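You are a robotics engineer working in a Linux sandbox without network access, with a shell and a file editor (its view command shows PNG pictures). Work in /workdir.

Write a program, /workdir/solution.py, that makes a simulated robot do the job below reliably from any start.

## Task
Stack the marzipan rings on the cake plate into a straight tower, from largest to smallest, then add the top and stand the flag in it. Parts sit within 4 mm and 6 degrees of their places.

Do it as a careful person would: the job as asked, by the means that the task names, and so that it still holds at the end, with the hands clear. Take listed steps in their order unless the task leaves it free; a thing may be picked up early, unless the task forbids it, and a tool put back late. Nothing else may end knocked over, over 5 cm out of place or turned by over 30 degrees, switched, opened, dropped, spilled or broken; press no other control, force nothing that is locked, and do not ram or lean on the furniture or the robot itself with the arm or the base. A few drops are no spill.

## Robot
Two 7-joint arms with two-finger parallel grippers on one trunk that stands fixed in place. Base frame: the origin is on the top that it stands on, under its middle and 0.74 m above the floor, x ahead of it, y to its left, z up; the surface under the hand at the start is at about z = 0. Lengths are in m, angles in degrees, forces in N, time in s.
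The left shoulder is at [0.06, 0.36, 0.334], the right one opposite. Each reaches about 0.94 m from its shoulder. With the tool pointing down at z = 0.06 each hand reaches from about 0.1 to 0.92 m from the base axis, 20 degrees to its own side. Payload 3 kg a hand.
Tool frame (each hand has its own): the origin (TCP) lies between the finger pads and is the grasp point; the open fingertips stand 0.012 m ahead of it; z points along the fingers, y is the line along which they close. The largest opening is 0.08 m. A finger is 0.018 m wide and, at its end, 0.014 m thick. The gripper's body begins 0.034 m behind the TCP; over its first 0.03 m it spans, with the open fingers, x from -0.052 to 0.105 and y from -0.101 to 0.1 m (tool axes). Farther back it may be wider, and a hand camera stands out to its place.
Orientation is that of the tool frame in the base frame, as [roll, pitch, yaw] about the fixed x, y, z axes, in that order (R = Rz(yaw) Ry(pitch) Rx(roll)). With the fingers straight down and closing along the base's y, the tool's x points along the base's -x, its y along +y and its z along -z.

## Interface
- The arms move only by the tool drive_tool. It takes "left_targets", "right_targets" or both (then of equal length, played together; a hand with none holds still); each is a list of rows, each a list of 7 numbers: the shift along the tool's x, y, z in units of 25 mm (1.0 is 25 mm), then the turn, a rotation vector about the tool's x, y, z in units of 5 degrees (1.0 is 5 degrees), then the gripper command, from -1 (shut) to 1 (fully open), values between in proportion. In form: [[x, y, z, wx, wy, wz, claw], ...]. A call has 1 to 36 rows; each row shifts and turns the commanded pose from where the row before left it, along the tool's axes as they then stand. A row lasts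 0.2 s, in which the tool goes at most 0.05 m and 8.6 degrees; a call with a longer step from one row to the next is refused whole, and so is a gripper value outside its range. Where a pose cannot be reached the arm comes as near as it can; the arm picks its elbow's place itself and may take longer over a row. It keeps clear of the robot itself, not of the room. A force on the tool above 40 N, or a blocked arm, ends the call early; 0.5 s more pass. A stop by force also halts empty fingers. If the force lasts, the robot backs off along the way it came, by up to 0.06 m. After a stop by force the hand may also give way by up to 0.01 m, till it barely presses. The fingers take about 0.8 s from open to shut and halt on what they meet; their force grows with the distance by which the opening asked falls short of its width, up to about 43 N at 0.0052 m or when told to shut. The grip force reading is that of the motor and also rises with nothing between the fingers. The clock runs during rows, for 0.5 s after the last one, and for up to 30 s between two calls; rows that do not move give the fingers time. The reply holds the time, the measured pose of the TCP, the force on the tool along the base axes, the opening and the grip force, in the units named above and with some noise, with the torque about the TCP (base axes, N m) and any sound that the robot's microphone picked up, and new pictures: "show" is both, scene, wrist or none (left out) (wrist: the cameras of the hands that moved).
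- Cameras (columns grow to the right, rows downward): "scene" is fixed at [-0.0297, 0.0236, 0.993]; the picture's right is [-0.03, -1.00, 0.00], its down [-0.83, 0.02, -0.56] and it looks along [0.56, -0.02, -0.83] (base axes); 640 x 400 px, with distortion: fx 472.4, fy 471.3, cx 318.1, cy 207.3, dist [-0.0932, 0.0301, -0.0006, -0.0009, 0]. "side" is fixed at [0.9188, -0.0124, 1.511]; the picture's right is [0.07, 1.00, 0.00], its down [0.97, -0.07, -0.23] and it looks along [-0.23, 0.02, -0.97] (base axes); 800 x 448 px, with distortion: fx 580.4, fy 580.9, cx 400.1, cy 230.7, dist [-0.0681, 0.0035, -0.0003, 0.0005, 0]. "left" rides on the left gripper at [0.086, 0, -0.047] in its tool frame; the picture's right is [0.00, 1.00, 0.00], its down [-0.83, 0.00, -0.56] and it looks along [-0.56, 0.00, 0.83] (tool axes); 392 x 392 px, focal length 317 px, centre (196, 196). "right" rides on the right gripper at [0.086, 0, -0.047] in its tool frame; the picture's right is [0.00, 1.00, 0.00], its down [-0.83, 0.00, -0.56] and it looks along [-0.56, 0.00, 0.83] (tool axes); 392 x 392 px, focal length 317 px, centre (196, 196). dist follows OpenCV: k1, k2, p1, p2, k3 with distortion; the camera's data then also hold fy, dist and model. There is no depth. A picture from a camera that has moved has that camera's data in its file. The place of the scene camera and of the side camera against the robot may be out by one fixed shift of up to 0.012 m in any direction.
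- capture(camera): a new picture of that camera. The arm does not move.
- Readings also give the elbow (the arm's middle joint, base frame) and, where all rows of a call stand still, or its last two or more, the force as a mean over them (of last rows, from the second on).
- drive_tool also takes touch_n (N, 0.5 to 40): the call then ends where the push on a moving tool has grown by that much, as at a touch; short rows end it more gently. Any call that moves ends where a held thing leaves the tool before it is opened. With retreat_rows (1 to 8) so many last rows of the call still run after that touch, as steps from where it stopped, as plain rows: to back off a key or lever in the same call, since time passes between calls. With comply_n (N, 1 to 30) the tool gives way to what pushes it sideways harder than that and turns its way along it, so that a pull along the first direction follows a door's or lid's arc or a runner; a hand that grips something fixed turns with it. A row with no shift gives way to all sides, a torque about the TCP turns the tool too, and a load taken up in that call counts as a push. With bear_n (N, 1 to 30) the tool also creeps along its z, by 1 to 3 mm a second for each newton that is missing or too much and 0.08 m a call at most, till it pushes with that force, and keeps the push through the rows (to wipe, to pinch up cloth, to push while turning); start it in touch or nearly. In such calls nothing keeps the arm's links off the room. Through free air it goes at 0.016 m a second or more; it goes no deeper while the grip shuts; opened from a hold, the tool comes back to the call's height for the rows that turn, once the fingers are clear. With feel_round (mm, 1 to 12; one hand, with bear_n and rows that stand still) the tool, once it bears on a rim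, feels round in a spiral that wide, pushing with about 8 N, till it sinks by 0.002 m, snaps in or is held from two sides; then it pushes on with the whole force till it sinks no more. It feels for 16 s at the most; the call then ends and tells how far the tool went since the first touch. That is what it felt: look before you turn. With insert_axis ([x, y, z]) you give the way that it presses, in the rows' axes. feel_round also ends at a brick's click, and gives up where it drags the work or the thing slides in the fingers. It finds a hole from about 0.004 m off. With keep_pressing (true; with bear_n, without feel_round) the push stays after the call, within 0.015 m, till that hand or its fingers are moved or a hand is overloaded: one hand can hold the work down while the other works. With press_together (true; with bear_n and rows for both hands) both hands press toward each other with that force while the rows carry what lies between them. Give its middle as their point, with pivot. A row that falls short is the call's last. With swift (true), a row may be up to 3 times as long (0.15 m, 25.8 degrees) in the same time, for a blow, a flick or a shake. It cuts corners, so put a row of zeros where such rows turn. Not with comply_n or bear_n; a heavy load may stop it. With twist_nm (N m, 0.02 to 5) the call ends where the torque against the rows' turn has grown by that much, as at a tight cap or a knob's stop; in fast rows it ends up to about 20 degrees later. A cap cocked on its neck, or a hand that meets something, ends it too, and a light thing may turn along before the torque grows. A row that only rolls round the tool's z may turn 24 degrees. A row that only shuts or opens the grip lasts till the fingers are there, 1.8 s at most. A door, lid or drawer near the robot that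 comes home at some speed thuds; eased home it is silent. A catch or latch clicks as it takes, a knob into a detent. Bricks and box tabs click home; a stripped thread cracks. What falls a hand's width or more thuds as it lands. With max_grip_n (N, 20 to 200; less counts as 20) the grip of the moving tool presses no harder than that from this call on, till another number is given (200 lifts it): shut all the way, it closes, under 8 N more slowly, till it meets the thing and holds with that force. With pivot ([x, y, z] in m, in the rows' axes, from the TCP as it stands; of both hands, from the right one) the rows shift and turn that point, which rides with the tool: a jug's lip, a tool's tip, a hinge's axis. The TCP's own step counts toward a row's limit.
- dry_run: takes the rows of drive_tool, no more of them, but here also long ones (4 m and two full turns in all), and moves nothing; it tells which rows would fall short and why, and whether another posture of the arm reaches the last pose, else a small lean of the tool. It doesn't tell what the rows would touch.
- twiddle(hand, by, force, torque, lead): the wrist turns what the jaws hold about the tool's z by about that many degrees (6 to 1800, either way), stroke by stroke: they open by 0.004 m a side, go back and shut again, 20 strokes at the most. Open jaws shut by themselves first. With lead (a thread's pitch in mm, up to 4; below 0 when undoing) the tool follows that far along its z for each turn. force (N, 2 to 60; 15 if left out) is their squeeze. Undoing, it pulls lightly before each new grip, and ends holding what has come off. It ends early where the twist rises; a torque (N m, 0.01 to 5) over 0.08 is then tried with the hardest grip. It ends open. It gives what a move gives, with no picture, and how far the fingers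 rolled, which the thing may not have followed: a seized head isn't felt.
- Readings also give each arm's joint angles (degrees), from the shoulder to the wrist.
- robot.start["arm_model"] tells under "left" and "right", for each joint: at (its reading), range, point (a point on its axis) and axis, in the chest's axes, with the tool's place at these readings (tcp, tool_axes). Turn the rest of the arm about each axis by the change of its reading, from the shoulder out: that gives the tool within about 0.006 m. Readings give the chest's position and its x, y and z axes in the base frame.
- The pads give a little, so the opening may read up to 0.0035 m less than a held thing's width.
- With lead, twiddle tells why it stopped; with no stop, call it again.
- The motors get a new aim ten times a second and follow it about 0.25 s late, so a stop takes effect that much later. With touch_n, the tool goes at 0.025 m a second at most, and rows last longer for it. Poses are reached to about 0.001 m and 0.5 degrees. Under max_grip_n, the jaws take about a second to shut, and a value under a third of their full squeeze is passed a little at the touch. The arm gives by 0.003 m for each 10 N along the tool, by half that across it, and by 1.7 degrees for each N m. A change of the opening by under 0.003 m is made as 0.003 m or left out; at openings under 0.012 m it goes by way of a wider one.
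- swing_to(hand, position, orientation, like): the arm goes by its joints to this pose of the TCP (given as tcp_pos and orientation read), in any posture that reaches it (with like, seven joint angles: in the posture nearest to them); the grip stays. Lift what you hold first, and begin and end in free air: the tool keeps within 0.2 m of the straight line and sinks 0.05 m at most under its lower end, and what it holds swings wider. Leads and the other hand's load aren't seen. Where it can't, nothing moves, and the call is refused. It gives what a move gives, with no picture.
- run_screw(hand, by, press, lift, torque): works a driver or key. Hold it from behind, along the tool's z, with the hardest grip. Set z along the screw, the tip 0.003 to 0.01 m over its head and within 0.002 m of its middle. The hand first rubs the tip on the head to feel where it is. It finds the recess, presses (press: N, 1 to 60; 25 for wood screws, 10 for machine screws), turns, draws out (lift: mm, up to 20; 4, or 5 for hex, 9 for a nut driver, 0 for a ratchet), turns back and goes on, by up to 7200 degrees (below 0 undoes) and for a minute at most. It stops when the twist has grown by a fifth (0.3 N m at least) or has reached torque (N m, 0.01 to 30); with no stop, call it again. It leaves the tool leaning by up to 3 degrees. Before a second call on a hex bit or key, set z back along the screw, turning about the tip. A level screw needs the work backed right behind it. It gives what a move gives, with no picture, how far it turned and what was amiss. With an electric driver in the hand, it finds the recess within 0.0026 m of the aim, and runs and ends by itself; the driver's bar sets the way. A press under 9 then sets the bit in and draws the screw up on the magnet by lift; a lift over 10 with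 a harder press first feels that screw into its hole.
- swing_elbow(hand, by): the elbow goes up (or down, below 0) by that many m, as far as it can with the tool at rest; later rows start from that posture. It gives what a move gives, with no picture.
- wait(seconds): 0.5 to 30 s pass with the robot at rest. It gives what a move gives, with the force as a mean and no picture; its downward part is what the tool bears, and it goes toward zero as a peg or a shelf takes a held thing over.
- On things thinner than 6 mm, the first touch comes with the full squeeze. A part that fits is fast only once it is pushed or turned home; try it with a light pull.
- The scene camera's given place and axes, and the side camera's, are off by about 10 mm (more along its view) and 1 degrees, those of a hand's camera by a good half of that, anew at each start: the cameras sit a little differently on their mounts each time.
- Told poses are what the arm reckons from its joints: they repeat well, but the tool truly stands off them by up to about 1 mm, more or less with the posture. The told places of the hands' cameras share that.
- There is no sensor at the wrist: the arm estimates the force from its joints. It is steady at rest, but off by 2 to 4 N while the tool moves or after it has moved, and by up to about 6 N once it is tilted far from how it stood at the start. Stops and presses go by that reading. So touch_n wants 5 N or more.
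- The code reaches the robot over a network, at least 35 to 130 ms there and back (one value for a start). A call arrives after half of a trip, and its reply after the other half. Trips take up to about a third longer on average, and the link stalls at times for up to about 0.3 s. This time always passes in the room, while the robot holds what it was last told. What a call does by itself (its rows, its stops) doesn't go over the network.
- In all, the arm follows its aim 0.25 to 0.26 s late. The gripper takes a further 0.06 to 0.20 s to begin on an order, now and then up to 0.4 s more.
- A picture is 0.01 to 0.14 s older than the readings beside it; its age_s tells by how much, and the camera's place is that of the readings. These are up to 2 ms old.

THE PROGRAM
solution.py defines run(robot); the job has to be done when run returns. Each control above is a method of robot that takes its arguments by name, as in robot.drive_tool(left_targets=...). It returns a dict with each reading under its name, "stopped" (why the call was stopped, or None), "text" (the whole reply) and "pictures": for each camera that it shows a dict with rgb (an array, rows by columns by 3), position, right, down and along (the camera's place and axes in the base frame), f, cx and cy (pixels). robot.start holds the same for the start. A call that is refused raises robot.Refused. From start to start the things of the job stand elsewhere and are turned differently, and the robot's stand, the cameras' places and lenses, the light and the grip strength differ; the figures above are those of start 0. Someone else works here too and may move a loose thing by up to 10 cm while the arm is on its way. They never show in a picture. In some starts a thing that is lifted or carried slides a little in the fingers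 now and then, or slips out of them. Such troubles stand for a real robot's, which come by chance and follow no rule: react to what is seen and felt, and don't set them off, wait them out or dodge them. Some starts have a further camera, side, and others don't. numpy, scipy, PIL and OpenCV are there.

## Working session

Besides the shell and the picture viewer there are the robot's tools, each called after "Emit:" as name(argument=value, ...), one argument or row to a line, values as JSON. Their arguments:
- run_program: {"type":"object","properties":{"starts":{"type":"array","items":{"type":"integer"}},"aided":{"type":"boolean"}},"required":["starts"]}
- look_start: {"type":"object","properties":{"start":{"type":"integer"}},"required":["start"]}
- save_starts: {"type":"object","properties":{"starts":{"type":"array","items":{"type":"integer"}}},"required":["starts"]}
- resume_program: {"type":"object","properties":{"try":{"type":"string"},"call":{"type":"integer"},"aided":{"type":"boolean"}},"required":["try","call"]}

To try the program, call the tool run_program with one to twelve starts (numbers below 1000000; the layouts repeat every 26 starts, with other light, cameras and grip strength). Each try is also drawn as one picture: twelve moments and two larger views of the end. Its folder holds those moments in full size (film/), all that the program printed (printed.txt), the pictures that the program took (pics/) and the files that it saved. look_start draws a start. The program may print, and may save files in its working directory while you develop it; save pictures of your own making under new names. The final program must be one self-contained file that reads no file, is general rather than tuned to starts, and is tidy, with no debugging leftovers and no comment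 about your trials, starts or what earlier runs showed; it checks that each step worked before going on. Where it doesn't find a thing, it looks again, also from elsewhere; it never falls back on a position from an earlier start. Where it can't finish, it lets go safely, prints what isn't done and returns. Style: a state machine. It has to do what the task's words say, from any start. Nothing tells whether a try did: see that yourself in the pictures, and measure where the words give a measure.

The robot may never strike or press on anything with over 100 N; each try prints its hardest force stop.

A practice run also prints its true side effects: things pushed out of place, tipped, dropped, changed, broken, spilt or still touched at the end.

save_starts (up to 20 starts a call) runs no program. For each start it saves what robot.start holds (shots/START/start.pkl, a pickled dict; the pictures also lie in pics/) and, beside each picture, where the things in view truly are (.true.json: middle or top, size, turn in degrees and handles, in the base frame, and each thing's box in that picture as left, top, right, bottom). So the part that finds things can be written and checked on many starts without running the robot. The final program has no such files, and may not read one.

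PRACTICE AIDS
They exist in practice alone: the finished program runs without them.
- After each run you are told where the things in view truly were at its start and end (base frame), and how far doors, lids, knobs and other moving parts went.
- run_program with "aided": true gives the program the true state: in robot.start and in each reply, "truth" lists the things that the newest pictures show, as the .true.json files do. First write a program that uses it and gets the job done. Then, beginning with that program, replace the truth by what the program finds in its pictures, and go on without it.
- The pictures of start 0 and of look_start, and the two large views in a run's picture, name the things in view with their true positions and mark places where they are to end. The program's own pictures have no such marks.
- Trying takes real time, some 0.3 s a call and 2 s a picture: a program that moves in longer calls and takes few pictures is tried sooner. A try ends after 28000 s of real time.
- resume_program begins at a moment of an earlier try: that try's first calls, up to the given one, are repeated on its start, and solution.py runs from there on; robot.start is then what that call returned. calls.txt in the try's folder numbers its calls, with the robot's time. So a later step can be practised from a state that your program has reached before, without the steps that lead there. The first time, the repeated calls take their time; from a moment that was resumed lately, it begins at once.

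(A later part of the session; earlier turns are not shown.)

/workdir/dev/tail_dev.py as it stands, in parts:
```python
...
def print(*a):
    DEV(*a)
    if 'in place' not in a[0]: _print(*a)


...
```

View /workdir/v/last.png

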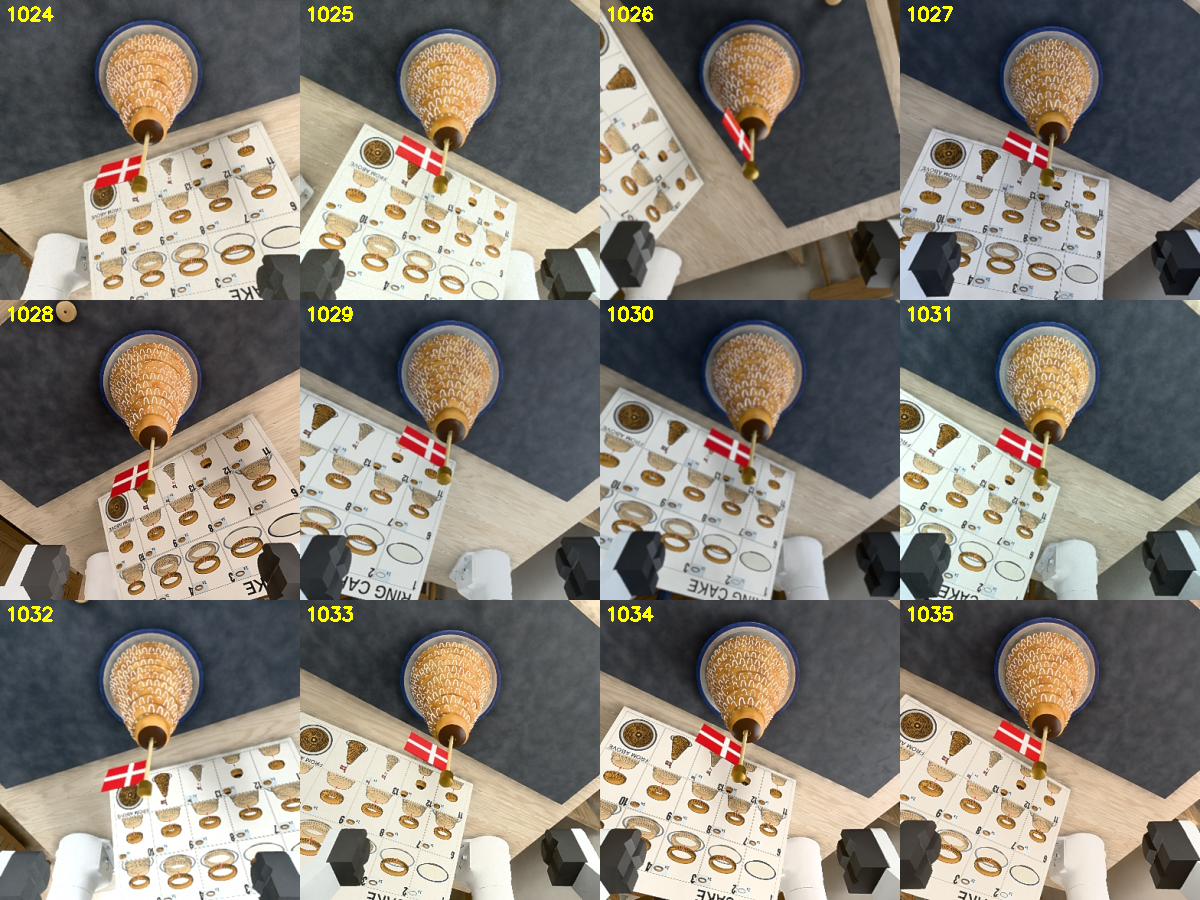

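Emit:
run_program(
  starts=[1036,1037,1038,1039,1040,1041,1042,1043,1044,1045,1046,1047],
)

```text
start 1036: the program ran to its end; ended at 560 s after 227 calls; force stops 0; side effects: none; picture: runs/050_start1036/film.png
truly, at the start (base frame, m): blue-rimmed cake plate middle [0.474, -0.064, 0.02], turned 88.0 degrees; marzipan ring middle [0.419, -0.453, 0.02], turned 104.0 degrees; marzipan ring middle [0.435, 0.122, 0.02], turned 88.0 degrees; marzipan ring middle [0.636, -0.464, 0.02], turned -34.0 degrees; marzipan ring middle [0.431, 0.363, 0.02], turned -82.0 degrees; marzipan ring middle [0.413, -0.242, 0.02], turned 88.0 degrees; marzipan ring middle [0.634, 0.335, 0.02], turned -17.0 degrees; marzipan ring middle [0.534, -0.241, 0.02], turned 95.0 degrees; marzipan ring middle [0.601, 0.162, 0.02], turned 88.0 degrees; marzipan ring middle [0.687, -0.198, 0.019], turned 1.0 degrees; marzipan ring middle [0.633, 0.066, 0.02], turned 88.0 degrees; marzipan top middle [0.698, -0.114, 0.02], turned 130.0 degrees; cake flag middle [0.646, 0.002, 0.064], turned 88.0 degrees; cake board middle [0.519, -0.065, 0.013], turned 88.0 degrees
truly, at the end (base frame, m): blue-rimmed cake plate middle [0.474, -0.064, 0.02], turned 88.0 degrees; marzipan ring middle [0.474, -0.065, 0.031], turned 101.0 degrees; marzipan ring middle [0.473, -0.064, 0.048], turned 55.0 degrees; marzipan ring middle [0.473, -0.065, 0.065], turned -34.0 degrees; marzipan ring middle [0.474, -0.063, 0.082], turned -83.0 degrees; marzipan ring middle [0.473, -0.064, 0.099], turned 88.0 degrees; marzipan ring middle [0.474, -0.064, 0.116], turned -16.0 degrees; marzipan ring middle [0.474, -0.064, 0.133], turned 95.0 degrees; marzipan ring middle [0.474, -0.062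, 0.15], turned 88.0 degrees; marzipan ring middle [0.473, -0.064, 0.167], turned 0.0 degrees; marzipan ring middle [0.473, -0.064, 0.184], turned 67.0 degrees; marzipan top middle [0.474, -0.065, 0.205], turned 164.0 degrees; cake flag middle [0.475, -0.041, 0.248], turned 89.0 degrees
truly, parts that move: settle lid turns from 0 (shut) to 97 (open) degrees: -0 at the start, -0 to -0 on the way, -0 at the end
145 mm ring: in place, 1.5 mm and 0.3 degrees off
135 mm ring: it slipped out of the fingers
145 mm ring: has moved, 3.2 mm off
145 mm ring: in place, 0.8 mm and 0.2 degrees off
135 mm ring: in place, 1.5 mm and 0.2 degrees off
125 mm ring: in place, 0.9 mm and 0.1 degrees off
115 mm ring: in place, 0.8 mm and 0.2 degrees off
105 mm ring: in place, 0.7 mm and 0.1 degrees off
95 mm ring: in place, 0.5 mm and 0.1 degrees off
85 mm ring: in place, 0.1 mm and 0.1 degrees off
75 mm ring: in place, 1.7 mm and 0.0 degrees off
65 mm ring: in place, 1.1 mm and 0.0 degrees off
55 mm ring: to be set again, 2.4 mm and 0.0 degrees off
55 mm ring: in place, 0.4 mm and 0.0 degrees off
top: in place, 1.0 mm and 0.0 degrees off
flag: in place, 0.2 mm and 4.4 degrees off
The tower is complete.

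start 1037: the program ran to its end; ended at 462 s after 190 calls; force stops 0; side effects: none; picture: runs/050_start1037/film.png
truly, at the start (base frame, m): blue-rimmed cake plate middle [0.463, 0.035, 0.02], turned 89.0 degrees; marzipan ring middle [0.393, -0.329, 0.02], turned 165.0 degrees; marzipan ring middle [0.433, 0.268, 0.02], turned -77.0 degrees; marzipan ring middle [0.637, -0.303, 0.02], turned -3.0 degrees; marzipan ring middle [0.458, 0.468, 0.019], turned 36.0 degrees; marzipan ring middle [0.406, -0.144, 0.02], turned 89.0 degrees; marzipan ring middle [0.648, 0.395, 0.02], turned -9.0 degrees; marzipan ring middle [0.56, -0.171, 0.02], turned 89.0 degrees; marzipan ring middle [0.658, 0.278, 0.02], turned -98.0 degrees; marzipan ring middle [0.654, -0.106, 0.02], turned 10.0 degrees; marzipan ring middle [0.564, 0.246, 0.02], turned -13.0 degrees; marzipan top middle [0.627, 0.034, 0.024], turned 40.0 degrees; cake flag middle [0.634, 0.104, 0.064], turned 89.0 degrees; cake board middle [0.508, 0.035, 0.013], turned 89.0 degrees
truly, at the end (base frame, m): blue-rimmed cake plate middle [0.463, 0.035, 0.02], turned 89.0 degrees; marzipan ring middle [0.462, 0.035, 0.031], turned 165.0 degrees; marzipan ring middle [0.462, 0.036, 0.048], turned -78.0 degrees; marzipan ring middle [0.463, 0.035, 0.065], turned -4.0 degrees; marzipan ring middle [0.463, 0.035, 0.082], turned 36.0 degrees; marzipan ring middle [0.463, 0.035, 0.099], turned 89.0 degrees; marzipan ring middle [0.464, 0.035, 0.116], turned -9.0 degrees; marzipan ring middle [0.463, 0.034, 0.133], turned 83.0 degrees; marzipan ring middle [0.463, 0.034, 0.15], turned -97.0 degrees; marzipan ring middle [0.462, 0.035, 0.167], turned 19.0 degrees; marzipan ring middle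 [0.463, 0.035, 0.184], turned -14.0 degrees; marzipan top middle [0.462, 0.034, 0.205], turned 40.0 degrees; cake flag middle [0.463, 0.057, 0.248], turned 88.0 degrees
truly, parts that move: settle lid turns from 0 (shut) to 97 (open) degrees: -0 at the start, -0 to -0 on the way, -0 at the end
145 mm ring: in place, 0.3 mm and 0.2 degrees off
135 mm ring: in place, 1.7 mm and 0.0 degrees off
125 mm ring: in place, 0.2 mm and 0.1 degrees off
115 mm ring: in place, 0.2 mm and 0.1 degrees off
105 mm ring: in place, 0.2 mm and 0.1 degrees off
95 mm ring: in place, 0.5 mm and 0.1 degrees off
85 mm ring: the two views of it disagree
85 mm ring: it slipped out of the fingers
85 mm ring: in place, 0.4 mm and 0.1 degrees off
75 mm ring: in place, 0.3 mm and 0.0 degrees off
65 mm ring: in place, 1.6 mm and 0.0 degrees off
55 mm ring: in place, 0.6 mm and 0.0 degrees off
top: in place, 1.3 mm and 0.0 degrees off
flag: in place, 0.2 mm and 3.8 degrees off
The tower is complete.

start 1038: the program ran to its end; ended at 435 s after 176 calls; force stops 0; side effects: none; picture: runs/050_start1038/film.png
truly, at the start (base frame, m): blue-rimmed cake plate middle [0.471, 0.015, 0.02], turned 90.0 degrees; marzipan ring middle [0.445, -0.401, 0.02], turned 176.0 degrees; marzipan ring middle [0.427, 0.2, 0.02], turned 90.0 degrees; marzipan ring middle [0.633, -0.396, 0.02], turned -114.0 degrees; marzipan ring middle [0.326, 0.39, 0.016], turned -81.0 degrees; marzipan ring middle [0.448, -0.16, 0.02], turned -72.0 degrees; marzipan ring middle [0.593, 0.447, 0.019], turned 153.0 degrees; marzipan ring middle [0.595, -0.24, 0.02], turned -2.0 degrees; marzipan ring middle [0.589, 0.212, 0.02], turned 176.0 degrees; marzipan ring middle [0.671, -0.086, 0.02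], turned 123.0 degrees; marzipan ring middle [0.684, 0.209, 0.02], turned -128.0 degrees; marzipan top middle [0.618, 0.002, 0.024], turned -85.0 degrees; cake flag middle [0.641, 0.085, 0.064], turned 90.0 degrees; cake board middle [0.516, 0.014, 0.013], turned 90.0 degrees
truly, at the end (base frame, m): blue-rimmed cake plate middle [0.471, 0.015, 0.02], turned 90.0 degrees; marzipan ring middle [0.471, 0.015, 0.03], turned 176.0 degrees; marzipan ring middle [0.471, 0.014, 0.047], turned 105.0 degrees; marzipan ring middle [0.47, 0.014, 0.064], turned -113.0 degrees; marzipan ring middle [0.47, 0.015, 0.081], turned -82.0 degrees; marzipan ring middle [0.471, 0.014, 0.098], turned -71.0 degrees; marzipan ring middle [0.472, 0.015, 0.115], turned 154.0 degrees; marzipan ring middle [0.47, 0.014, 0.132], turned -1.0 degrees; marzipan ring middle [0.471, 0.015, 0.149], turned 176.0 degrees; marzipan ring middle [0.47, 0.014, 0.166], turned 123.0 degrees; marzipan ring middle [0.47, 0.015, 0.183], turned -128.0 degrees; marzipan top middle [0.47, 0.013, 0.205], turned -85.0 degrees; cake flag middle [0.471, 0.036, 0.248], turned 87.0 degrees
truly, parts that move: settle lid turns from 0 (shut) to 97 (open) degrees: -0 at the start, -0 to -0 on the way, -0 at the end
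145 mm ring: in place, 0.4 mm and 0.2 degrees off
135 mm ring: in place, 0.3 mm and 0.2 degrees off
125 mm ring: in place, 0.7 mm and 0.1 degrees off
115 mm ring: in place, 0.6 mm and 0.1 degrees off
105 mm ring: in place, 0.1 mm and 0.1 degrees off
95 mm ring: in place, 1.3 mm and 0.0 degrees off
85 mm ring: in place, 0.7 mm and 0.0 degrees off
75 mm ring: in place, 0.3 mm and 0.0 degrees off
65 mm ring: in place, 0.6 mm and 0.0 degrees off
55 mm ring: in place, 0.6 mm and 0.0 degrees off
top: in place, 0.9 mm and 0.0 degrees off
flag: in place, 0.3 mm and 3.9 degrees off
The tower is complete.

start 1039: the program ran to its end; ended at 423 s after 174 calls; force stops 0; side effects: none; picture: runs/050_start1039/film.png
truly, at the start (base frame, m): blue-rimmed cake plate middle [0.465, -0.052, 0.02], turned 91.0 degrees; marzipan ring middle [0.371, -0.413, 0.02], turned 165.0 degrees; marzipan ring middle [0.417, 0.132, 0.02], turned 91.0 degrees; marzipan ring middle [0.592, -0.426, 0.02], turned -178.0 degrees; marzipan ring middle [0.428, 0.351, 0.02], turned 85.0 degrees; marzipan ring middle [0.443, -0.24, 0.02], turned -16.0 degrees; marzipan ring middle [0.577, 0.349, 0.02], turned -88.0 degrees; marzipan ring middle [0.625, -0.283, 0.02], turned 179.0 degrees; marzipan ring middle [0.581, 0.18, 0.02], turned 91.0 degrees; marzipan ring middle [0.637, -0.174, 0.02], turned 91.0 degrees; marzipan ring middle [0.675, 0.118, 0.02], turned -105.0 degrees; marzipan top middle [0.578, 0.095, 0.024], turned -143.0 degrees; cake flag middle [0.634, 0.022, 0.064], turned 91.0 degrees; cake board middle [0.51, -0.051, 0.013], turned 91.0 degrees; ring cake leaflet middle [0.189, 0.02, 0.133], turned 96.0 degrees
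truly, at the end (base frame, m): blue-rimmed cake plate middle [0.465, -0.052, 0.02], turned 91.0 degrees; marzipan ring middle [0.465, -0.052, 0.031], turned 165.0 degrees; marzipan ring middle [0.465, -0.051, 0.048], turned 60.0 degrees; marzipan ring middle [0.465, -0.051, 0.065], turned -178.0 degrees; marzipan ring middle [0.464, -0.052, 0.082], turned 85.0 degrees; marzipan ring middle [0.465, -0.053, 0.099], turned -16.0 degrees; marzipan ring middle [0.465, -0.052, 0.116], turned -89.0 degrees; marzipan ring middle [0.464, -0.052, 0.133], turned 179.0 degrees; marzipan ring middle [0.464, -0.051, 0.15], turned 90.0 degrees; marzipan ring middle [0.465, -0.052, 0.167], turned 91.0 degrees; marzipan ring middle [0.465, -0.051, 0.184], turned -104.0 degrees; marzipan top middle [0.465, -0.053, 0.205], turned -143.0 degrees; cake flag middle [0.465, -0.03, 0.248], turned 91.0 degrees
145 mm ring: in place, 0.3 mm and 0.2 degrees off
135 mm ring: in place, 0.9 mm and 0.2 degrees off
125 mm ring: in place, 0.8 mm and 0.2 degrees off
115 mm ring: in place, 0.6 mm and 0.1 degrees off
105 mm ring: in place, 0.9 mm and 0.0 degrees off
95 mm ring: in place, 0.5 mm and 0.0 degrees off
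85 mm ring: in place, 0.3 mm and 0.0 degrees off
75 mm ring: in place, 0.5 mm and 0.0 degrees off
65 mm ring: in place, 0.5 mm and 0.0 degrees off
55 mm ring: in place, 0.6 mm and 0.0 degrees off
top: in place, 0.8 mm and 0.0 degrees off
flag: in place, 0.2 mm and 4.6 degrees off
The tower is complete.

start 1040: the program ran to its end; ended at 473 s after 191 calls; force stops 0; side effects: none; picture: runs/050_start1040/film.png
truly, at the start (base frame, m): blue-rimmed cake plate middle [0.465, -0.006, 0.02], turned 90.0 degrees; marzipan ring middle [0.384, -0.417, 0.018], turned 97.0 degrees; marzipan ring middle [0.42, 0.179, 0.02], turned 90.0 degrees; marzipan ring middle [0.649, -0.418, 0.018], turned 159.0 degrees; marzipan ring middle [0.337, 0.388, 0.018], turned 23.0 degrees; marzipan ring middle [0.399, -0.197, 0.02], turned -11.0 degrees; marzipan ring middle [0.541, 0.434, 0.017], turned -63.0 degrees; marzipan ring middle [0.517, -0.171, 0.02], turned -93.0 degrees; marzipan ring middle [0.586, 0.223, 0.02], turned 90.0 degrees; marzipan ring middle [0.659, -0.161, 0.02], turned -85.0 degrees; marzipan ring middle [0.675, 0.15, 0.02], turned 128.0 degrees; marzipan top middle [0.657, -0.069, 0.024], turned -156.0 degrees; cake flag middle [0.635, 0.064, 0.064], turned 90.0 degrees; cake board middle [0.51, -0.006, 0.013], turned 90.0 degrees; ring cake leaflet middle [0.184, -0.023, 0.133], turned 90.0 degrees
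truly, at the end (base frame, m): blue-rimmed cake plate middle [0.465, -0.006, 0.02], turned 90.0 degrees; marzipan ring middle [0.465, -0.007, 0.031], turned 94.0 degrees; marzipan ring middle [0.465, -0.006, 0.048], turned 60.0 degrees; marzipan ring middle [0.465, -0.007, 0.065], turned 159.0 degrees; marzipan ring middle [0.464, -0.006, 0.082], turned 24.0 degrees; marzipan ring middle [0.465, -0.006, 0.099], turned -10.0 degrees; marzipan ring middle [0.465, -0.007, 0.116], turned -65.0 degrees; marzipan ring middle [0.465, -0.007, 0.133], turned -92.0 degrees; marzipan ring middle [0.464, -0.007, 0.15], turned 89.0 degrees; marzipan ring middle [0.465, -0.007, 0.167], turned -86.0 degrees; marzipan ring middle [0.465, -0.006, 0.184], turned 128.0 degrees; marzipan top middle [0.465, -0.008, 0.205], turned -155.0 degrees; cake flag middle [0.466, 0.016, 0.248], turned 90.0 degrees
145 mm ring: in place, 0.6 mm and 0.4 degrees off
135 mm ring: in place, 0.5 mm and 0.2 degrees off
125 mm ring: in place, 0.2 mm and 0.1 degrees off
115 mm ring: in place, 1.1 mm and 0.1 degrees off
105 mm ring: it slipped out of the fingers
105 mm ring: in place, 0.3 mm and 0.1 degrees off
95 mm ring: in place, 0.5 mm and 0.0 degrees off
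85 mm ring: in place, 0.4 mm and 0.0 degrees off
75 mm ring: in place, 1.1 mm and 0.0 degrees off
65 mm ring: in place, 0.5 mm and 0.0 degrees off
55 mm ring: in place, 0.4 mm and 0.0 degrees off
top: in place, 0.9 mm and 0.0 degrees off
flag: in place, 0.3 mm and 4.6 degrees off
The tower is complete.

start 1041: the program ran to its end; ended at 475 s after 184 calls; force stops 0; side effects: none; picture: runs/050_start1041/film.png
truly, at the start (base frame, m): blue-rimmed cake plate middle [0.515, -0.005, 0.02], turned 91.0 degrees; marzipan ring middle [0.481, -0.44, 0.019], turned 3.0 degrees; marzipan ring middle [0.468, 0.18, 0.02], turned 91.0 degrees; marzipan ring middle [0.674, -0.332, 0.02], turned -6.0 degrees; marzipan ring middle [0.366, 0.354, 0.017], turned 123.0 degrees; marzipan ring middle [0.492, -0.193, 0.02], turned -168.0 degrees; marzipan ring middle [0.645, 0.381, 0.02], turned 84.0 degrees; marzipan ring middle [0.617, -0.209, 0.02], turned 91.0 degrees; marzipan ring middle [0.617, 0.262, 0.02], turned 33.0 degrees; marzipan ring middle [0.725, -0.142, 0.02], turned -7.0 degrees; marzipan ring middle [0.66, 0.142, 0.02], turned 165.0 degrees; marzipan top middle [0.739, -0.043, 0.021], turned -67.0 degrees; cake flag middle [0.684, 0.068, 0.064], turned 91.0 degrees; cake board middle [0.56, -0.004, 0.013], turned 91.0 degrees; ring cake leaflet middle [0.246, -0.084, 0.133], turned 86.0 degrees
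truly, at the end (base frame, m): blue-rimmed cake plate middle [0.515, -0.005, 0.02], turned 91.0 degrees; marzipan ring middle [0.515, -0.004, 0.031], turned 3.0 degrees; marzipan ring middle [0.515, -0.005, 0.048], turned 105.0 degrees; marzipan ring middle [0.515, -0.005, 0.065], turned -5.0 degrees; marzipan ring middle [0.515, -0.004, 0.082], turned 124.0 degrees; marzipan ring middle [0.515, -0.006, 0.099], turned -167.0 degrees; marzipan ring middle [0.515, -0.004, 0.116], turned 84.0 degrees; marzipan ring middle [0.515, -0.005, 0.133], turned 91.0 degrees; marzipan ring middle [0.514, -0.003, 0.15], turned 31.0 degrees; marzipan ring middle [0.515, -0.005, 0.167], turned -7.0 degrees; marzipan ring middle [0.515, -0.004, 0.184], turned 166.0 degrees; marzipan top middle [0.515, -0.006, 0.205], turned -62.0 degrees; cake flag middle [0.514, 0.018, 0.248], turned 91.0 degrees
145 mm ring: in place, 1.3 mm and 0.3 degrees off
135 mm ring: in place, 0.1 mm and 0.2 degrees off
125 mm ring: in place, 0.4 mm and 0.2 degrees off
115 mm ring: in place, 1.5 mm and 0.1 degrees off
105 mm ring: in place, 0.9 mm and 0.1 degrees off
95 mm ring: in place, 0.7 mm and 0.0 degrees off
85 mm ring: in place, 0.4 mm and 0.0 degrees off
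75 mm ring: in place, 1.6 mm and 0.0 degrees off
65 mm ring: in place, 0.5 mm and 0.0 degrees off
55 mm ring: in place, 1.2 mm and 0.0 degrees off
top: in place, 0.6 mm and 0.0 degrees off
flag: in place, 0.3 mm and 3.6 degrees off
The tower is complete.

start 1042: the program ran to its end; ended at 419 s after 176 calls; force stops 0; side effects: none; picture: runs/050_start1042/film.png
truly, at the start (base frame, m): blue-rimmed cake plate middle [0.479, -0.021, 0.02], turned 90.0 degrees; marzipan ring middle [0.39, -0.403, 0.02], turned 104.0 degrees; marzipan ring middle [0.435, 0.164, 0.02], turned 90.0 degrees; marzipan ring middle [0.642, -0.45, 0.02], turned 106.0 degrees; marzipan ring middle [0.494, 0.415, 0.018], turned -136.0 degrees; marzipan ring middle [0.429, -0.233, 0.02], turned -16.0 degrees; marzipan ring middle [0.648, 0.363, 0.02], turned -9.0 degrees; marzipan ring middle [0.6, -0.245, 0.02], turned -2.0 degrees; marzipan ring middle [0.576, 0.229, 0.02], turned -178.0 degrees; marzipan ring middle [0.648, -0.147, 0.02], turned 90.0 degrees; marzipan ring middle [0.679, 0.151, 0.02], turned -18.0 degrees; marzipan top middle [0.591, 0.107, 0.024], turned 83.0 degrees; cake flag middle [0.65, 0.049, 0.064], turned 90.0 degrees; cake board middle [0.524, -0.021, 0.013], turned 90.0 degrees; ring cake leaflet middle [0.228, -0.038, 0.133], turned 87.0 degrees
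truly, at the end (base frame, m): blue-rimmed cake plate middle [0.479, -0.021, 0.02], turned 90.0 degrees; marzipan ring middle [0.478, -0.022, 0.03], turned 103.0 degrees; marzipan ring middle [0.479, -0.02, 0.047], turned 60.0 degrees; marzipan ring middle [0.479, -0.021, 0.064], turned 106.0 degrees; marzipan ring middle [0.48, -0.022, 0.081], turned -135.0 degrees; marzipan ring middle [0.478, -0.021, 0.098], turned -13.0 degrees; marzipan ring middle [0.478, -0.02, 0.115], turned -9.0 degrees; marzipan ring middle [0.479, -0.021, 0.132], turned -2.0 degrees; marzipan ring middle [0.479, -0.02, 0.149], turned -180.0 degrees; marzipan ring middle [0.479, -0.022, 0.166], turned 91.0 degrees; marzipan ring middle [0.479, -0.022, 0.183], turned -18.0 degrees; marzipan top middle [0.479, -0.022, 0.205], turned 84.0 degrees; cake flag middle [0.479, 0.002, 0.248], turned 90.0 degrees
145 mm ring: in place, 1.4 mm and 0.2 degrees off
135 mm ring: in place, 1.6 mm and 0.1 degrees off
125 mm ring: in place, 0.2 mm and 0.2 degrees off
115 mm ring: in place, 1.0 mm and 0.1 degrees off
105 mm ring: the two views of it disagree
105 mm ring: in place, 0.9 mm and 0.1 degrees off
95 mm ring: in place, 1.2 mm and 0.1 degrees off
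85 mm ring: in place, 0.1 mm and 0.0 degrees off
75 mm ring: in place, 0.5 mm and 0.0 degrees off
65 mm ring: in place, 1.1 mm and 0.0 degrees off
55 mm ring: in place, 1.0 mm and 0.0 degrees off
top: in place, 1.0 mm and 0.0 degrees off
flag: in place, 0.4 mm and 4.6 degrees off
The tower is complete.

start 1043: the program ran to its end; ended at 430 s after 174 calls; force stops 0; side effects: none; picture: runs/050_start1043/film.png
truly, at the start (base frame, m): blue-rimmed cake plate middle [0.471, 0.07, 0.02], turned 90.0 degrees; marzipan ring middle [0.471, -0.343, 0.02], turned -168.0 degrees; marzipan ring middle [0.427, 0.256, 0.02], turned 90.0 degrees; marzipan ring middle [0.645, -0.296, 0.02], turned 7.0 degrees; marzipan ring middle [0.368, 0.415, 0.02], turned -162.0 degrees; marzipan ring middle [0.416, -0.109, 0.02], turned 90.0 degrees; marzipan ring middle [0.602, 0.493, 0.02], turned 180.0 degrees; marzipan ring middle [0.571, -0.135, 0.02], turned 90.0 degrees; marzipan ring middle [0.592, 0.3, 0.02], turned 90.0 degrees; marzipan ring middle [0.677, -0.137, 0.02], turned -18.0 degrees; marzipan ring middle [0.576, 0.212, 0.02], turned 23.0 degrees; marzipan top middle [0.641, 0.072, 0.024], turned 156.0 degrees; cake flag middle [0.641, 0.141, 0.064], turned 90.0 degrees; cake board middle [0.516, 0.07, 0.013], turned 90.0 degrees
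truly, at the end (base frame, m): blue-rimmed cake plate middle [0.471, 0.07, 0.02], turned 90.0 degrees; marzipan ring middle [0.471, 0.07, 0.031], turned -168.0 degrees; marzipan ring middle [0.471, 0.07, 0.048], turned 89.0 degrees; marzipan ring middle [0.471, 0.07, 0.065], turned 7.0 degrees; marzipan ring middle [0.471, 0.071, 0.082], turned -177.0 degrees; marzipan ring middle [0.471, 0.07, 0.099], turned 90.0 degrees; marzipan ring middle [0.471, 0.071, 0.116], turned 179.0 degrees; marzipan ring middle [0.471, 0.07, 0.133], turned 90.0 degrees; marzipan ring middle [0.472, 0.071, 0.15], turned 95.0 degrees; marzipan ring middle [0.47, 0.07, 0.167], turned -18.0 degrees; marzipan ring middle [0.471, 0.071, 0.184], turned 22.0 degrees; marzipan top middle [0.471, 0.07, 0.205], turned 155.0 degrees; cake flag middle [0.473, 0.094, 0.248], turned 87.0 degrees
truly, parts that move: settle lid turns from 0 (shut) to 97 (open) degrees: -0 at the start, -0 to -0 on the way, -0 at the end
145 mm ring: in place, 0.7 mm and 0.3 degrees off
135 mm ring: in place, 0.8 mm and 0.2 degrees off
125 mm ring: in place, 0.6 mm and 0.1 degrees off
115 mm ring: in place, 0.2 mm and 0.1 degrees off
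105 mm ring: in place, 0.4 mm and 0.2 degrees off
95 mm ring: in place, 0.3 mm and 0.1 degrees off
85 mm ring: in place, 0.3 mm and 0.1 degrees off
75 mm ring: in place, 0.8 mm and 0.0 degrees off
65 mm ring: in place, 0.7 mm and 0.0 degrees off
55 mm ring: in place, 0.6 mm and 0.0 degrees off
top: in place, 1.1 mm and 0.0 degrees off
flag: in place, 1.0 mm and 4.1 degrees off
The tower is complete.

start 1044: the program ran to its end; ended at 420 s after 174 calls; force stops 0; side effects: none; picture: runs/050_start1044/film.png
truly, at the start (base frame, m): blue-rimmed cake plate middle [0.524, 0.01, 0.02], turned 90.0 degrees; marzipan ring middle [0.476, -0.419, 0.02], turned -18.0 degrees; marzipan ring middle [0.489, 0.206, 0.02], turned 2.0 degrees; marzipan ring middle [0.687, -0.423, 0.019], turned -126.0 degrees; marzipan ring middle [0.418, 0.408, 0.019], turned 85.0 degrees; marzipan ring middle [0.465, -0.22, 0.02], turned -82.0 degrees; marzipan ring middle [0.593, 0.36, 0.02], turned -162.0 degrees; marzipan ring middle [0.61, -0.178, 0.02], turned -57.0 degrees; marzipan ring middle [0.695, 0.239, 0.02], turned 7.0 degrees; marzipan ring middle [0.746, -0.207, 0.018], turned -27.0 degrees; marzipan ring middle [0.713, 0.0, 0.02], turned -20.0 degrees; marzipan top middle [0.733, -0.075, 0.024], turned -73.0 degrees; cake flag middle [0.694, 0.082, 0.064], turned 90.0 degrees; cake board middle [0.569, 0.01, 0.013], turned 90.0 degrees; ring cake leaflet middle [0.245, 0.055, 0.133], turned 94.0 degrees
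truly, at the end (base frame, m): blue-rimmed cake plate middle [0.524, 0.01, 0.02], turned 90.0 degrees; marzipan ring middle [0.523, 0.01, 0.031], turned -18.0 degrees; marzipan ring middle [0.526, 0.009, 0.048], turned 16.0 degrees; marzipan ring middle [0.525, 0.009, 0.065], turned -126.0 degrees; marzipan ring middle [0.525, 0.01, 0.082], turned 84.0 degrees; marzipan ring middle [0.524, 0.01, 0.099], turned -83.0 degrees; marzipan ring middle [0.525, 0.01, 0.116], turned -164.0 degrees; marzipan ring middle [0.524, 0.009, 0.133], turned -57.0 degrees; marzipan ring middle [0.525, 0.009, 0.15], turned 8.0 degrees; marzipan ring middle [0.525, 0.01, 0.167], turned -25.0 degrees; marzipan ring middle [0.523, 0.01, 0.184], turned -20.0 degrees; marzipan top middle [0.524, 0.008, 0.205], turned -73.0 degrees; cake flag middle [0.524, 0.031, 0.248], turned 90.0 degrees
145 mm ring: in place, 0.8 mm and 0.3 degrees off
135 mm ring: in place, 1.2 mm and 0.2 degrees off
125 mm ring: in place, 0.8 mm and 0.2 degrees off
115 mm ring: in place, 0.9 mm and 0.1 degrees off
105 mm ring: in place, 0.2 mm and 0.2 degrees off
95 mm ring: in place, 0.8 mm and 0.1 degrees off
85 mm ring: in place, 0.4 mm and 0.1 degrees off
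75 mm ring: in place, 0.6 mm and 0.0 degrees off
65 mm ring: in place, 0.9 mm and 0.0 degrees off
55 mm ring: in place, 0.8 mm and 0.0 degrees off
top: the two views of it disagree
top: in place, 0.6 mm and 0.0 degrees off
flag: in place, 0.4 mm and 3.7 degrees off
The tower is complete.

start 1045: the program ran to its end; ended at 531 s after 194 calls; force stops 0; side effects: none; picture: runs/050_start1045/film.png
truly, at the start (base frame, m): blue-rimmed cake plate middle [0.47, -0.041, 0.02], turned 89.0 degrees; marzipan ring middle [0.378, -0.42, 0.02], turned -97.0 degrees; marzipan ring middle [0.427, 0.144, 0.02], turned 89.0 degrees; marzipan ring middle [0.609, -0.409, 0.02], turned -106.0 degrees; marzipan ring middle [0.334, 0.316, 0.017], turned -124.0 degrees; marzipan ring middle [0.412, -0.22, 0.02], turned 89.0 degrees; marzipan ring middle [0.637, 0.372, 0.02], turned -30.0 degrees; marzipan ring middle [0.567, -0.248, 0.02], turned 89.0 degrees; marzipan ring middle [0.554, 0.195, 0.02], turned -1.0 degrees; marzipan ring middle [0.676, -0.178, 0.02], turned -133.0 degrees; marzipan ring middle [0.695, 0.186, 0.017], turned 158.0 degrees; marzipan top middle [0.532, -0.169, 0.024], turned 175.0 degrees; cake flag middle [0.64, 0.028, 0.064], turned 89.0 degrees; cake board middle [0.515, -0.042, 0.013], turned 89.0 degrees
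truly, at the end (base frame, m): blue-rimmed cake plate middle [0.47, -0.041, 0.02], turned 89.0 degrees; marzipan ring middle [0.468, -0.041, 0.03], turned -97.0 degrees; marzipan ring middle [0.47, -0.041, 0.047], turned 74.0 degrees; marzipan ring middle [0.469, -0.042, 0.064], turned -106.0 degrees; marzipan ring middle [0.468, -0.041, 0.081], turned -125.0 degrees; marzipan ring middle [0.468, -0.041, 0.098], turned 90.0 degrees; marzipan ring middle [0.47, -0.04, 0.115], turned -29.0 degrees; marzipan ring middle [0.469, -0.042, 0.132], turned 90.0 degrees; marzipan ring middle [0.47, -0.041, 0.149], turned -2.0 degrees; marzipan ring middle [0.469, -0.042, 0.166], turned -133.0 degrees; marzipan ring middle [0.469, -0.041, 0.183], turned 130.0 degrees; marzipan top middle [0.471, -0.043, 0.205], turned 175.0 degrees; cake flag middle [0.453, -0.027, 0.248], turned 138.0 degrees
truly, parts that move: settle lid turns from 0 (shut) to 97 (open) degrees: -0 at the start, -0 to -0 on the way, -0 at the end
145 mm ring: in place, 1.0 mm and 0.1 degrees off
135 mm ring: in place, 0.8 mm and 0.3 degrees off
125 mm ring: in place, 0.8 mm and 0.1 degrees off
115 mm ring: in place, 1.3 mm and 0.1 degrees off
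105 mm ring: in place, 0.9 mm and 0.0 degrees off
95 mm ring: in place, 1.5 mm and 0.0 degrees off
85 mm ring: in place, 0.1 mm and 0.0 degrees off
75 mm ring: in place, 0.7 mm and 0.0 degrees off
65 mm ring: in place, 0.5 mm and 0.0 degrees off
55 mm ring: in place, 0.5 mm and 0.0 degrees off
top: in place, 0.7 mm and 0.0 degrees off
flag: it met something on the way down
flag: in place, 0.8 mm and 4.3 degrees off
The tower is complete.

start 1046: the program ran to its end; ended at 426 s after 174 calls; force stops 0; side effects: none; picture: runs/050_start1046/film.png
truly, at the start (base frame, m): blue-rimmed cake plate middle [0.479, -0.03, 0.02], turned 90.0 degrees; marzipan ring middle [0.412, -0.377, 0.02], turned 31.0 degrees; marzipan ring middle [0.432, 0.168, 0.02], turned -85.0 degrees; marzipan ring middle [0.641, -0.399, 0.02], turned 170.0 degrees; marzipan ring middle [0.368, 0.354, 0.02], turned 138.0 degrees; marzipan ring middle [0.424, -0.21, 0.02], turned 90.0 degrees; marzipan ring middle [0.606, 0.402, 0.019], turned 112.0 degrees; marzipan ring middle [0.579, -0.234, 0.02], turned 90.0 degrees; marzipan ring middle [0.668, 0.231, 0.02], turned -177.0 degrees; marzipan ring middle [0.69, -0.211, 0.02], turned -153.0 degrees; marzipan ring middle [0.634, 0.106, 0.02], turned 90.0 degrees; marzipan top middle [0.633, -0.04, 0.024], turned -30.0 degrees; cake flag middle [0.649, 0.042, 0.064], turned 90.0 degrees; cake board middle [0.524, -0.029, 0.013], turned 90.0 degrees; ring cake leaflet middle [0.21, -0.017, 0.133], turned 92.0 degrees
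truly, at the end (base frame, m): blue-rimmed cake plate middle [0.479, -0.03, 0.02], turned 90.0 degrees; marzipan ring middle [0.478, -0.031, 0.03], turned 31.0 degrees; marzipan ring middle [0.478, -0.03, 0.047], turned -116.0 degrees; marzipan ring middle [0.479, -0.03, 0.064], turned 169.0 degrees; marzipan ring middle [0.479, -0.029, 0.081], turned 139.0 degrees; marzipan ring middle [0.479, -0.029, 0.098], turned 90.0 degrees; marzipan ring middle [0.478, -0.029, 0.115], turned 113.0 degrees; marzipan ring middle [0.478, -0.029, 0.132], turned 90.0 degrees; marzipan ring middle [0.478, -0.029, 0.149], turned -178.0 degrees; marzipan ring middle [0.478, -0.029, 0.166], turned -156.0 degrees; marzipan ring middle [0.478, -0.03, 0.183], turned 87.0 degrees; marzipan top middle [0.478, -0.03, 0.205], turned -34.0 degrees; cake flag middle [0.478, -0.006, 0.248], turned 90.0 degrees
truly, parts that move: settle lid turns from 0 (shut) to 97 (open) degrees: -0 at the start, -0 to -0 on the way, -0 at the end
145 mm ring: in place, 1.6 mm and 0.2 degrees off
135 mm ring: in place, 0.7 mm and 0.1 degrees off
125 mm ring: in place, 0.6 mm and 0.2 degrees off
115 mm ring: in place, 0.1 mm and 0.1 degrees off
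105 mm ring: in place, 0.8 mm and 0.1 degrees off
95 mm ring: in place, 0.3 mm and 0.1 degrees off
85 mm ring: in place, 0.4 mm and 0.1 degrees off
75 mm ring: in place, 0.5 mm and 0.0 degrees off
65 mm ring: in place, 0.7 mm and 0.0 degrees off
55 mm ring: in place, 1.9 mm and 0.0 degrees off
top: in place, 1.3 mm and 0.0 degrees off
flag: in place, 0.7 mm and 5.6 degrees off
The tower is complete.

start 1047: the program ran to its end; ended at 550 s after 219 calls; force stops 0; side effects: none; picture: runs/050_start1047/film.png
truly, at the start (base frame, m): blue-rimmed cake plate middle [0.47, 0.037, 0.02], turned 90.0 degrees; marzipan ring middle [0.454, -0.348, 0.02], turned -129.0 degrees; marzipan ring middle [0.425, 0.222, 0.02], turned 90.0 degrees; marzipan ring middle [0.656, -0.376, 0.018], turned -25.0 degrees; marzipan ring middle [0.4, 0.446, 0.02], turned 143.0 degrees; marzipan ring middle [0.418, -0.151, 0.02], turned -169.0 degrees; marzipan ring middle [0.579, 0.472, 0.018], turned -65.0 degrees; marzipan ring middle [0.571, -0.168, 0.02], turned 90.0 degrees; marzipan ring middle [0.652, 0.303, 0.02], turned -99.0 degrees; marzipan ring middle [0.641, -0.087, 0.02], turned 90.0 degrees; marzipan ring middle [0.625, 0.173, 0.02], turned 90.0 degrees; marzipan top middle [0.683, -0.164, 0.024], turned -176.0 degrees; cake flag middle [0.64, 0.109, 0.064], turned 90.0 degrees; cake board middle [0.515, 0.037, 0.013], turned 90.0 degrees; ring cake leaflet middle [0.203, 0.005, 0.133], turned 96.0 degrees
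truly, at the end (base frame, m): blue-rimmed cake plate middle [0.47, 0.037, 0.02], turned 90.0 degrees; marzipan ring middle [0.471, 0.038, 0.031], turned -129.0 degrees; marzipan ring middle [0.471, 0.037, 0.048], turned 119.0 degrees; marzipan ring middle [0.47, 0.037, 0.065], turned -25.0 degrees; marzipan ring middle [0.47, 0.038, 0.082], turned 141.0 degrees; marzipan ring middle [0.471, 0.038, 0.099], turned -172.0 degrees; marzipan ring middle [0.47, 0.037, 0.116], turned -63.0 degrees; marzipan ring middle [0.47, 0.037, 0.133], turned 91.0 degrees; marzipan ring middle [0.471, 0.038, 0.15], turned -100.0 degrees; marzipan ring middle [0.47, 0.036, 0.167], turned 90.0 degrees; marzipan ring middle [0.469, 0.038, 0.184], turned 75.0 degrees; marzipan top middle [0.471, 0.036, 0.205], turned -175.0 degrees; cake flag middle [0.471, 0.059, 0.248], turned 91.0 degrees
145 mm ring: in place, 1.1 mm and 0.3 degrees off
135 mm ring: it slipped out of the fingers
145 mm ring: has moved, 3.1 mm off
135 mm ring: the two views of it disagree
145 mm ring: in place, 1.1 mm and 0.2 degrees off
135 mm ring: in place, 0.8 mm and 0.1 degrees off
125 mm ring: in place, 0.1 mm and 0.2 degrees off
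115 mm ring: in place, 0.5 mm and 0.1 degrees off
105 mm ring: in place, 1.3 mm and 0.1 degrees off
95 mm ring: in place, 0.1 mm and 0.1 degrees off
85 mm ring: in place, 0.3 mm and 0.0 degrees off
75 mm ring: in place, 0.5 mm and 0.0 degrees off
65 mm ring: in place, 0.3 mm and 0.0 degrees off
55 mm ring: in place, 0.8 mm and 0.0 degrees off
top: in place, 1.2 mm and 0.0 degrees off
flag: in place, 0.4 mm and 3.6 degrees off
The tower is complete.
```

```bash
cd /workdir; tail -24 runs/050_start1045/calls.txt | cut -c1-150; tail -3 runs/050_start1046/calls.txt | cut -c1-150; ls runs/050_start1045/pics | sort -n | tail -14 | tr '\n' ' '; cat /tmp/pp.py
```

```text
171 478.0 s drive_tool
172 481.6 s drive_tool
173 487.5 s drive_tool
174 489.5 s drive_tool
175 490.7 s swing_elbow
176 493.5 s drive_tool
177 496.1 s drive_tool
178 497.8 s drive_tool
179 504.1 s drive_tool
180 505.7 s drive_tool
181 507.6 s drive_tool
182 509.3 s drive_tool
183 512.0 s drive_tool
184 513.5 s drive_tool
185 515.0 s drive_tool
186 517.5 s drive_tool
187 517.7 s capture
188 518.9 s drive_tool
189 519.0 s capture
190 520.5 s drive_tool
191 522.2 s drive_tool
192 524.2 s drive_tool
193 527.9 s drive_tool
194 531.4 s drive_tool
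172 416.9 s drive_tool
173 420.5 s drive_tool
174 426.3 s drive_tool
218_right.json 218_right.png 222_right.json 222_right.png 223_right.json 223_right.png 225_right.json 225_right.png 227_right.json 227_right.png 230_right.json 230_right.png 231_right.json 231_right.png import sys,cv2,glob,numpy as np,json
run=sys.argv[1]; ns=list(map(int,sys.argv[3:])); cols=int(sys.argv[2])
ims=[]
for n in ns:
    f=glob.glob(f'/workdir/runs/{run}/pics/{n:03d}_*.png')[0]
    im=cv2.imread(f); j=json.load(open(f[:-3]+'json'))
    cv2.putText(im,f'{n} z{j["position"][2]:.3f}',(4,14),0,.5,(0,255,255),1); ims.append(im)
while len(ims)%cols: ims.append(ims[0]*0)
cv2.imwrite('/workdir/v/pp.png',np.vstack([np.hstack(ims[i:i+cols]) for i in range(0,len(ims),cols)]))
```

```bash
cd /workdir; ls runs/050_start1045/pics | grep png | sort -n | tail -14 | tr '\n' ' '; N=$(ls runs/050_start1045/pics | grep png | sort -n | tail -11 | cut -d_ -f1 | head -8 | tr '\n' ' '); python3 /tmp/pp.py 050_start1045 4 $N; python3 -c "
import cv2; im=cv2.imread('/workdir/v/pp.png'); cv2.imwrite('/workdir/v/pp.png',cv2.resize(im,None,fx=.85,fy=.85,interpolation=cv2.INTER_AREA))"
cat > solution.py <<'EOF'
def run(robot):
    for hand in ("left", "right", "scene"):
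        for o in robot.capture(camera=hand).get("truth") or []:
            if "flag" in o["name"] or "top" in o["name"]:
                print(hand, o["name"], o["centre"], o.get("tilt"))
EOF
```

```text
206_right.png 208_right.png 209_right.png 210_right.png 211_right.png 213_right.png 216_right.png 218_right.png 222_right.png 223_right.png 225_right.png 227_right.png 230_right.png 231_right.png 
```

View /workdir/v/pp.png

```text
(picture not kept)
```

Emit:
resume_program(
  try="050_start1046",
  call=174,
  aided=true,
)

```text
start 1046: the program ran to its end; ended at 427 s after 3 calls; force stops 0; side effects: none; picture: runs/051_start1046/film.png
truly, at the start (base frame, m): blue-rimmed cake plate middle [0.479, -0.03, 0.02], turned 90.0 degrees; marzipan ring middle [0.412, -0.377, 0.02], turned 31.0 degrees; marzipan ring middle [0.432, 0.168, 0.02], turned -85.0 degrees; marzipan ring middle [0.641, -0.399, 0.02], turned 170.0 degrees; marzipan ring middle [0.368, 0.354, 0.02], turned 138.0 degrees; marzipan ring middle [0.424, -0.21, 0.02], turned 90.0 degrees; marzipan ring middle [0.606, 0.402, 0.019], turned 112.0 degrees; marzipan ring middle [0.579, -0.234, 0.02], turned 90.0 degrees; marzipan ring middle [0.668, 0.231, 0.02], turned -177.0 degrees; marzipan ring middle [0.69, -0.211, 0.02], turned -153.0 degrees; marzipan ring middle [0.634, 0.106, 0.02], turned 90.0 degrees; marzipan top middle [0.633, -0.04, 0.024], turned -30.0 degrees; cake flag middle [0.649, 0.042, 0.064], turned 90.0 degrees; cake board middle [0.524, -0.029, 0.013], turned 90.0 degrees; ring cake leaflet middle [0.21, -0.017, 0.133], turned 92.0 degrees
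truly, at the end (base frame, m): blue-rimmed cake plate middle [0.479, -0.03, 0.02], turned 90.0 degrees; marzipan ring middle [0.478, -0.031, 0.03], turned 31.0 degrees; marzipan ring middle [0.478, -0.03, 0.047], turned -116.0 degrees; marzipan ring middle [0.479, -0.03, 0.064], turned 169.0 degrees; marzipan ring middle [0.479, -0.029, 0.081], turned 139.0 degrees; marzipan ring middle [0.479, -0.029, 0.098], turned 90.0 degrees; marzipan ring middle [0.478, -0.029, 0.115], turned 113.0 degrees; marzipan ring middle [0.478, -0.029, 0.132], turned 90.0 degrees; marzipan ring middle [0.478, -0.029, 0.149], turned -178.0 degrees; marzipan ring middle [0.478, -0.029, 0.166], turned -156.0 degrees; marzipan ring middle [0.478, -0.03, 0.183], turned 87.0 degrees; marzipan top middle [0.478, -0.03, 0.205], turned -34.0 degrees; cake flag middle [0.478, -0.006, 0.248], turned 90.0 degrees
truly, parts that move: settle lid turns from 0 (shut) to 97 (open) degrees: -0 at the start, -0 to -0 on the way, -0 at the end
left marzipan top [0.478, -0.03, 0.205] 0
left cake flag [0.478, -0.006, 0.248] 5
right marzipan top [0.478, -0.03, 0.205] 0
right cake flag [0.478, -0.006, 0.248] 5
scene marzipan top [0.478, -0.03, 0.205] 0
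scene cake flag [0.478, -0.006, 0.248] 5
```

```bash
cd /workdir; cp /tmp/final_candidate3.py solution.py; md5sum solution.py
```

```text
80b9529b579469a97539f1beff6a94bb  solution.py
```

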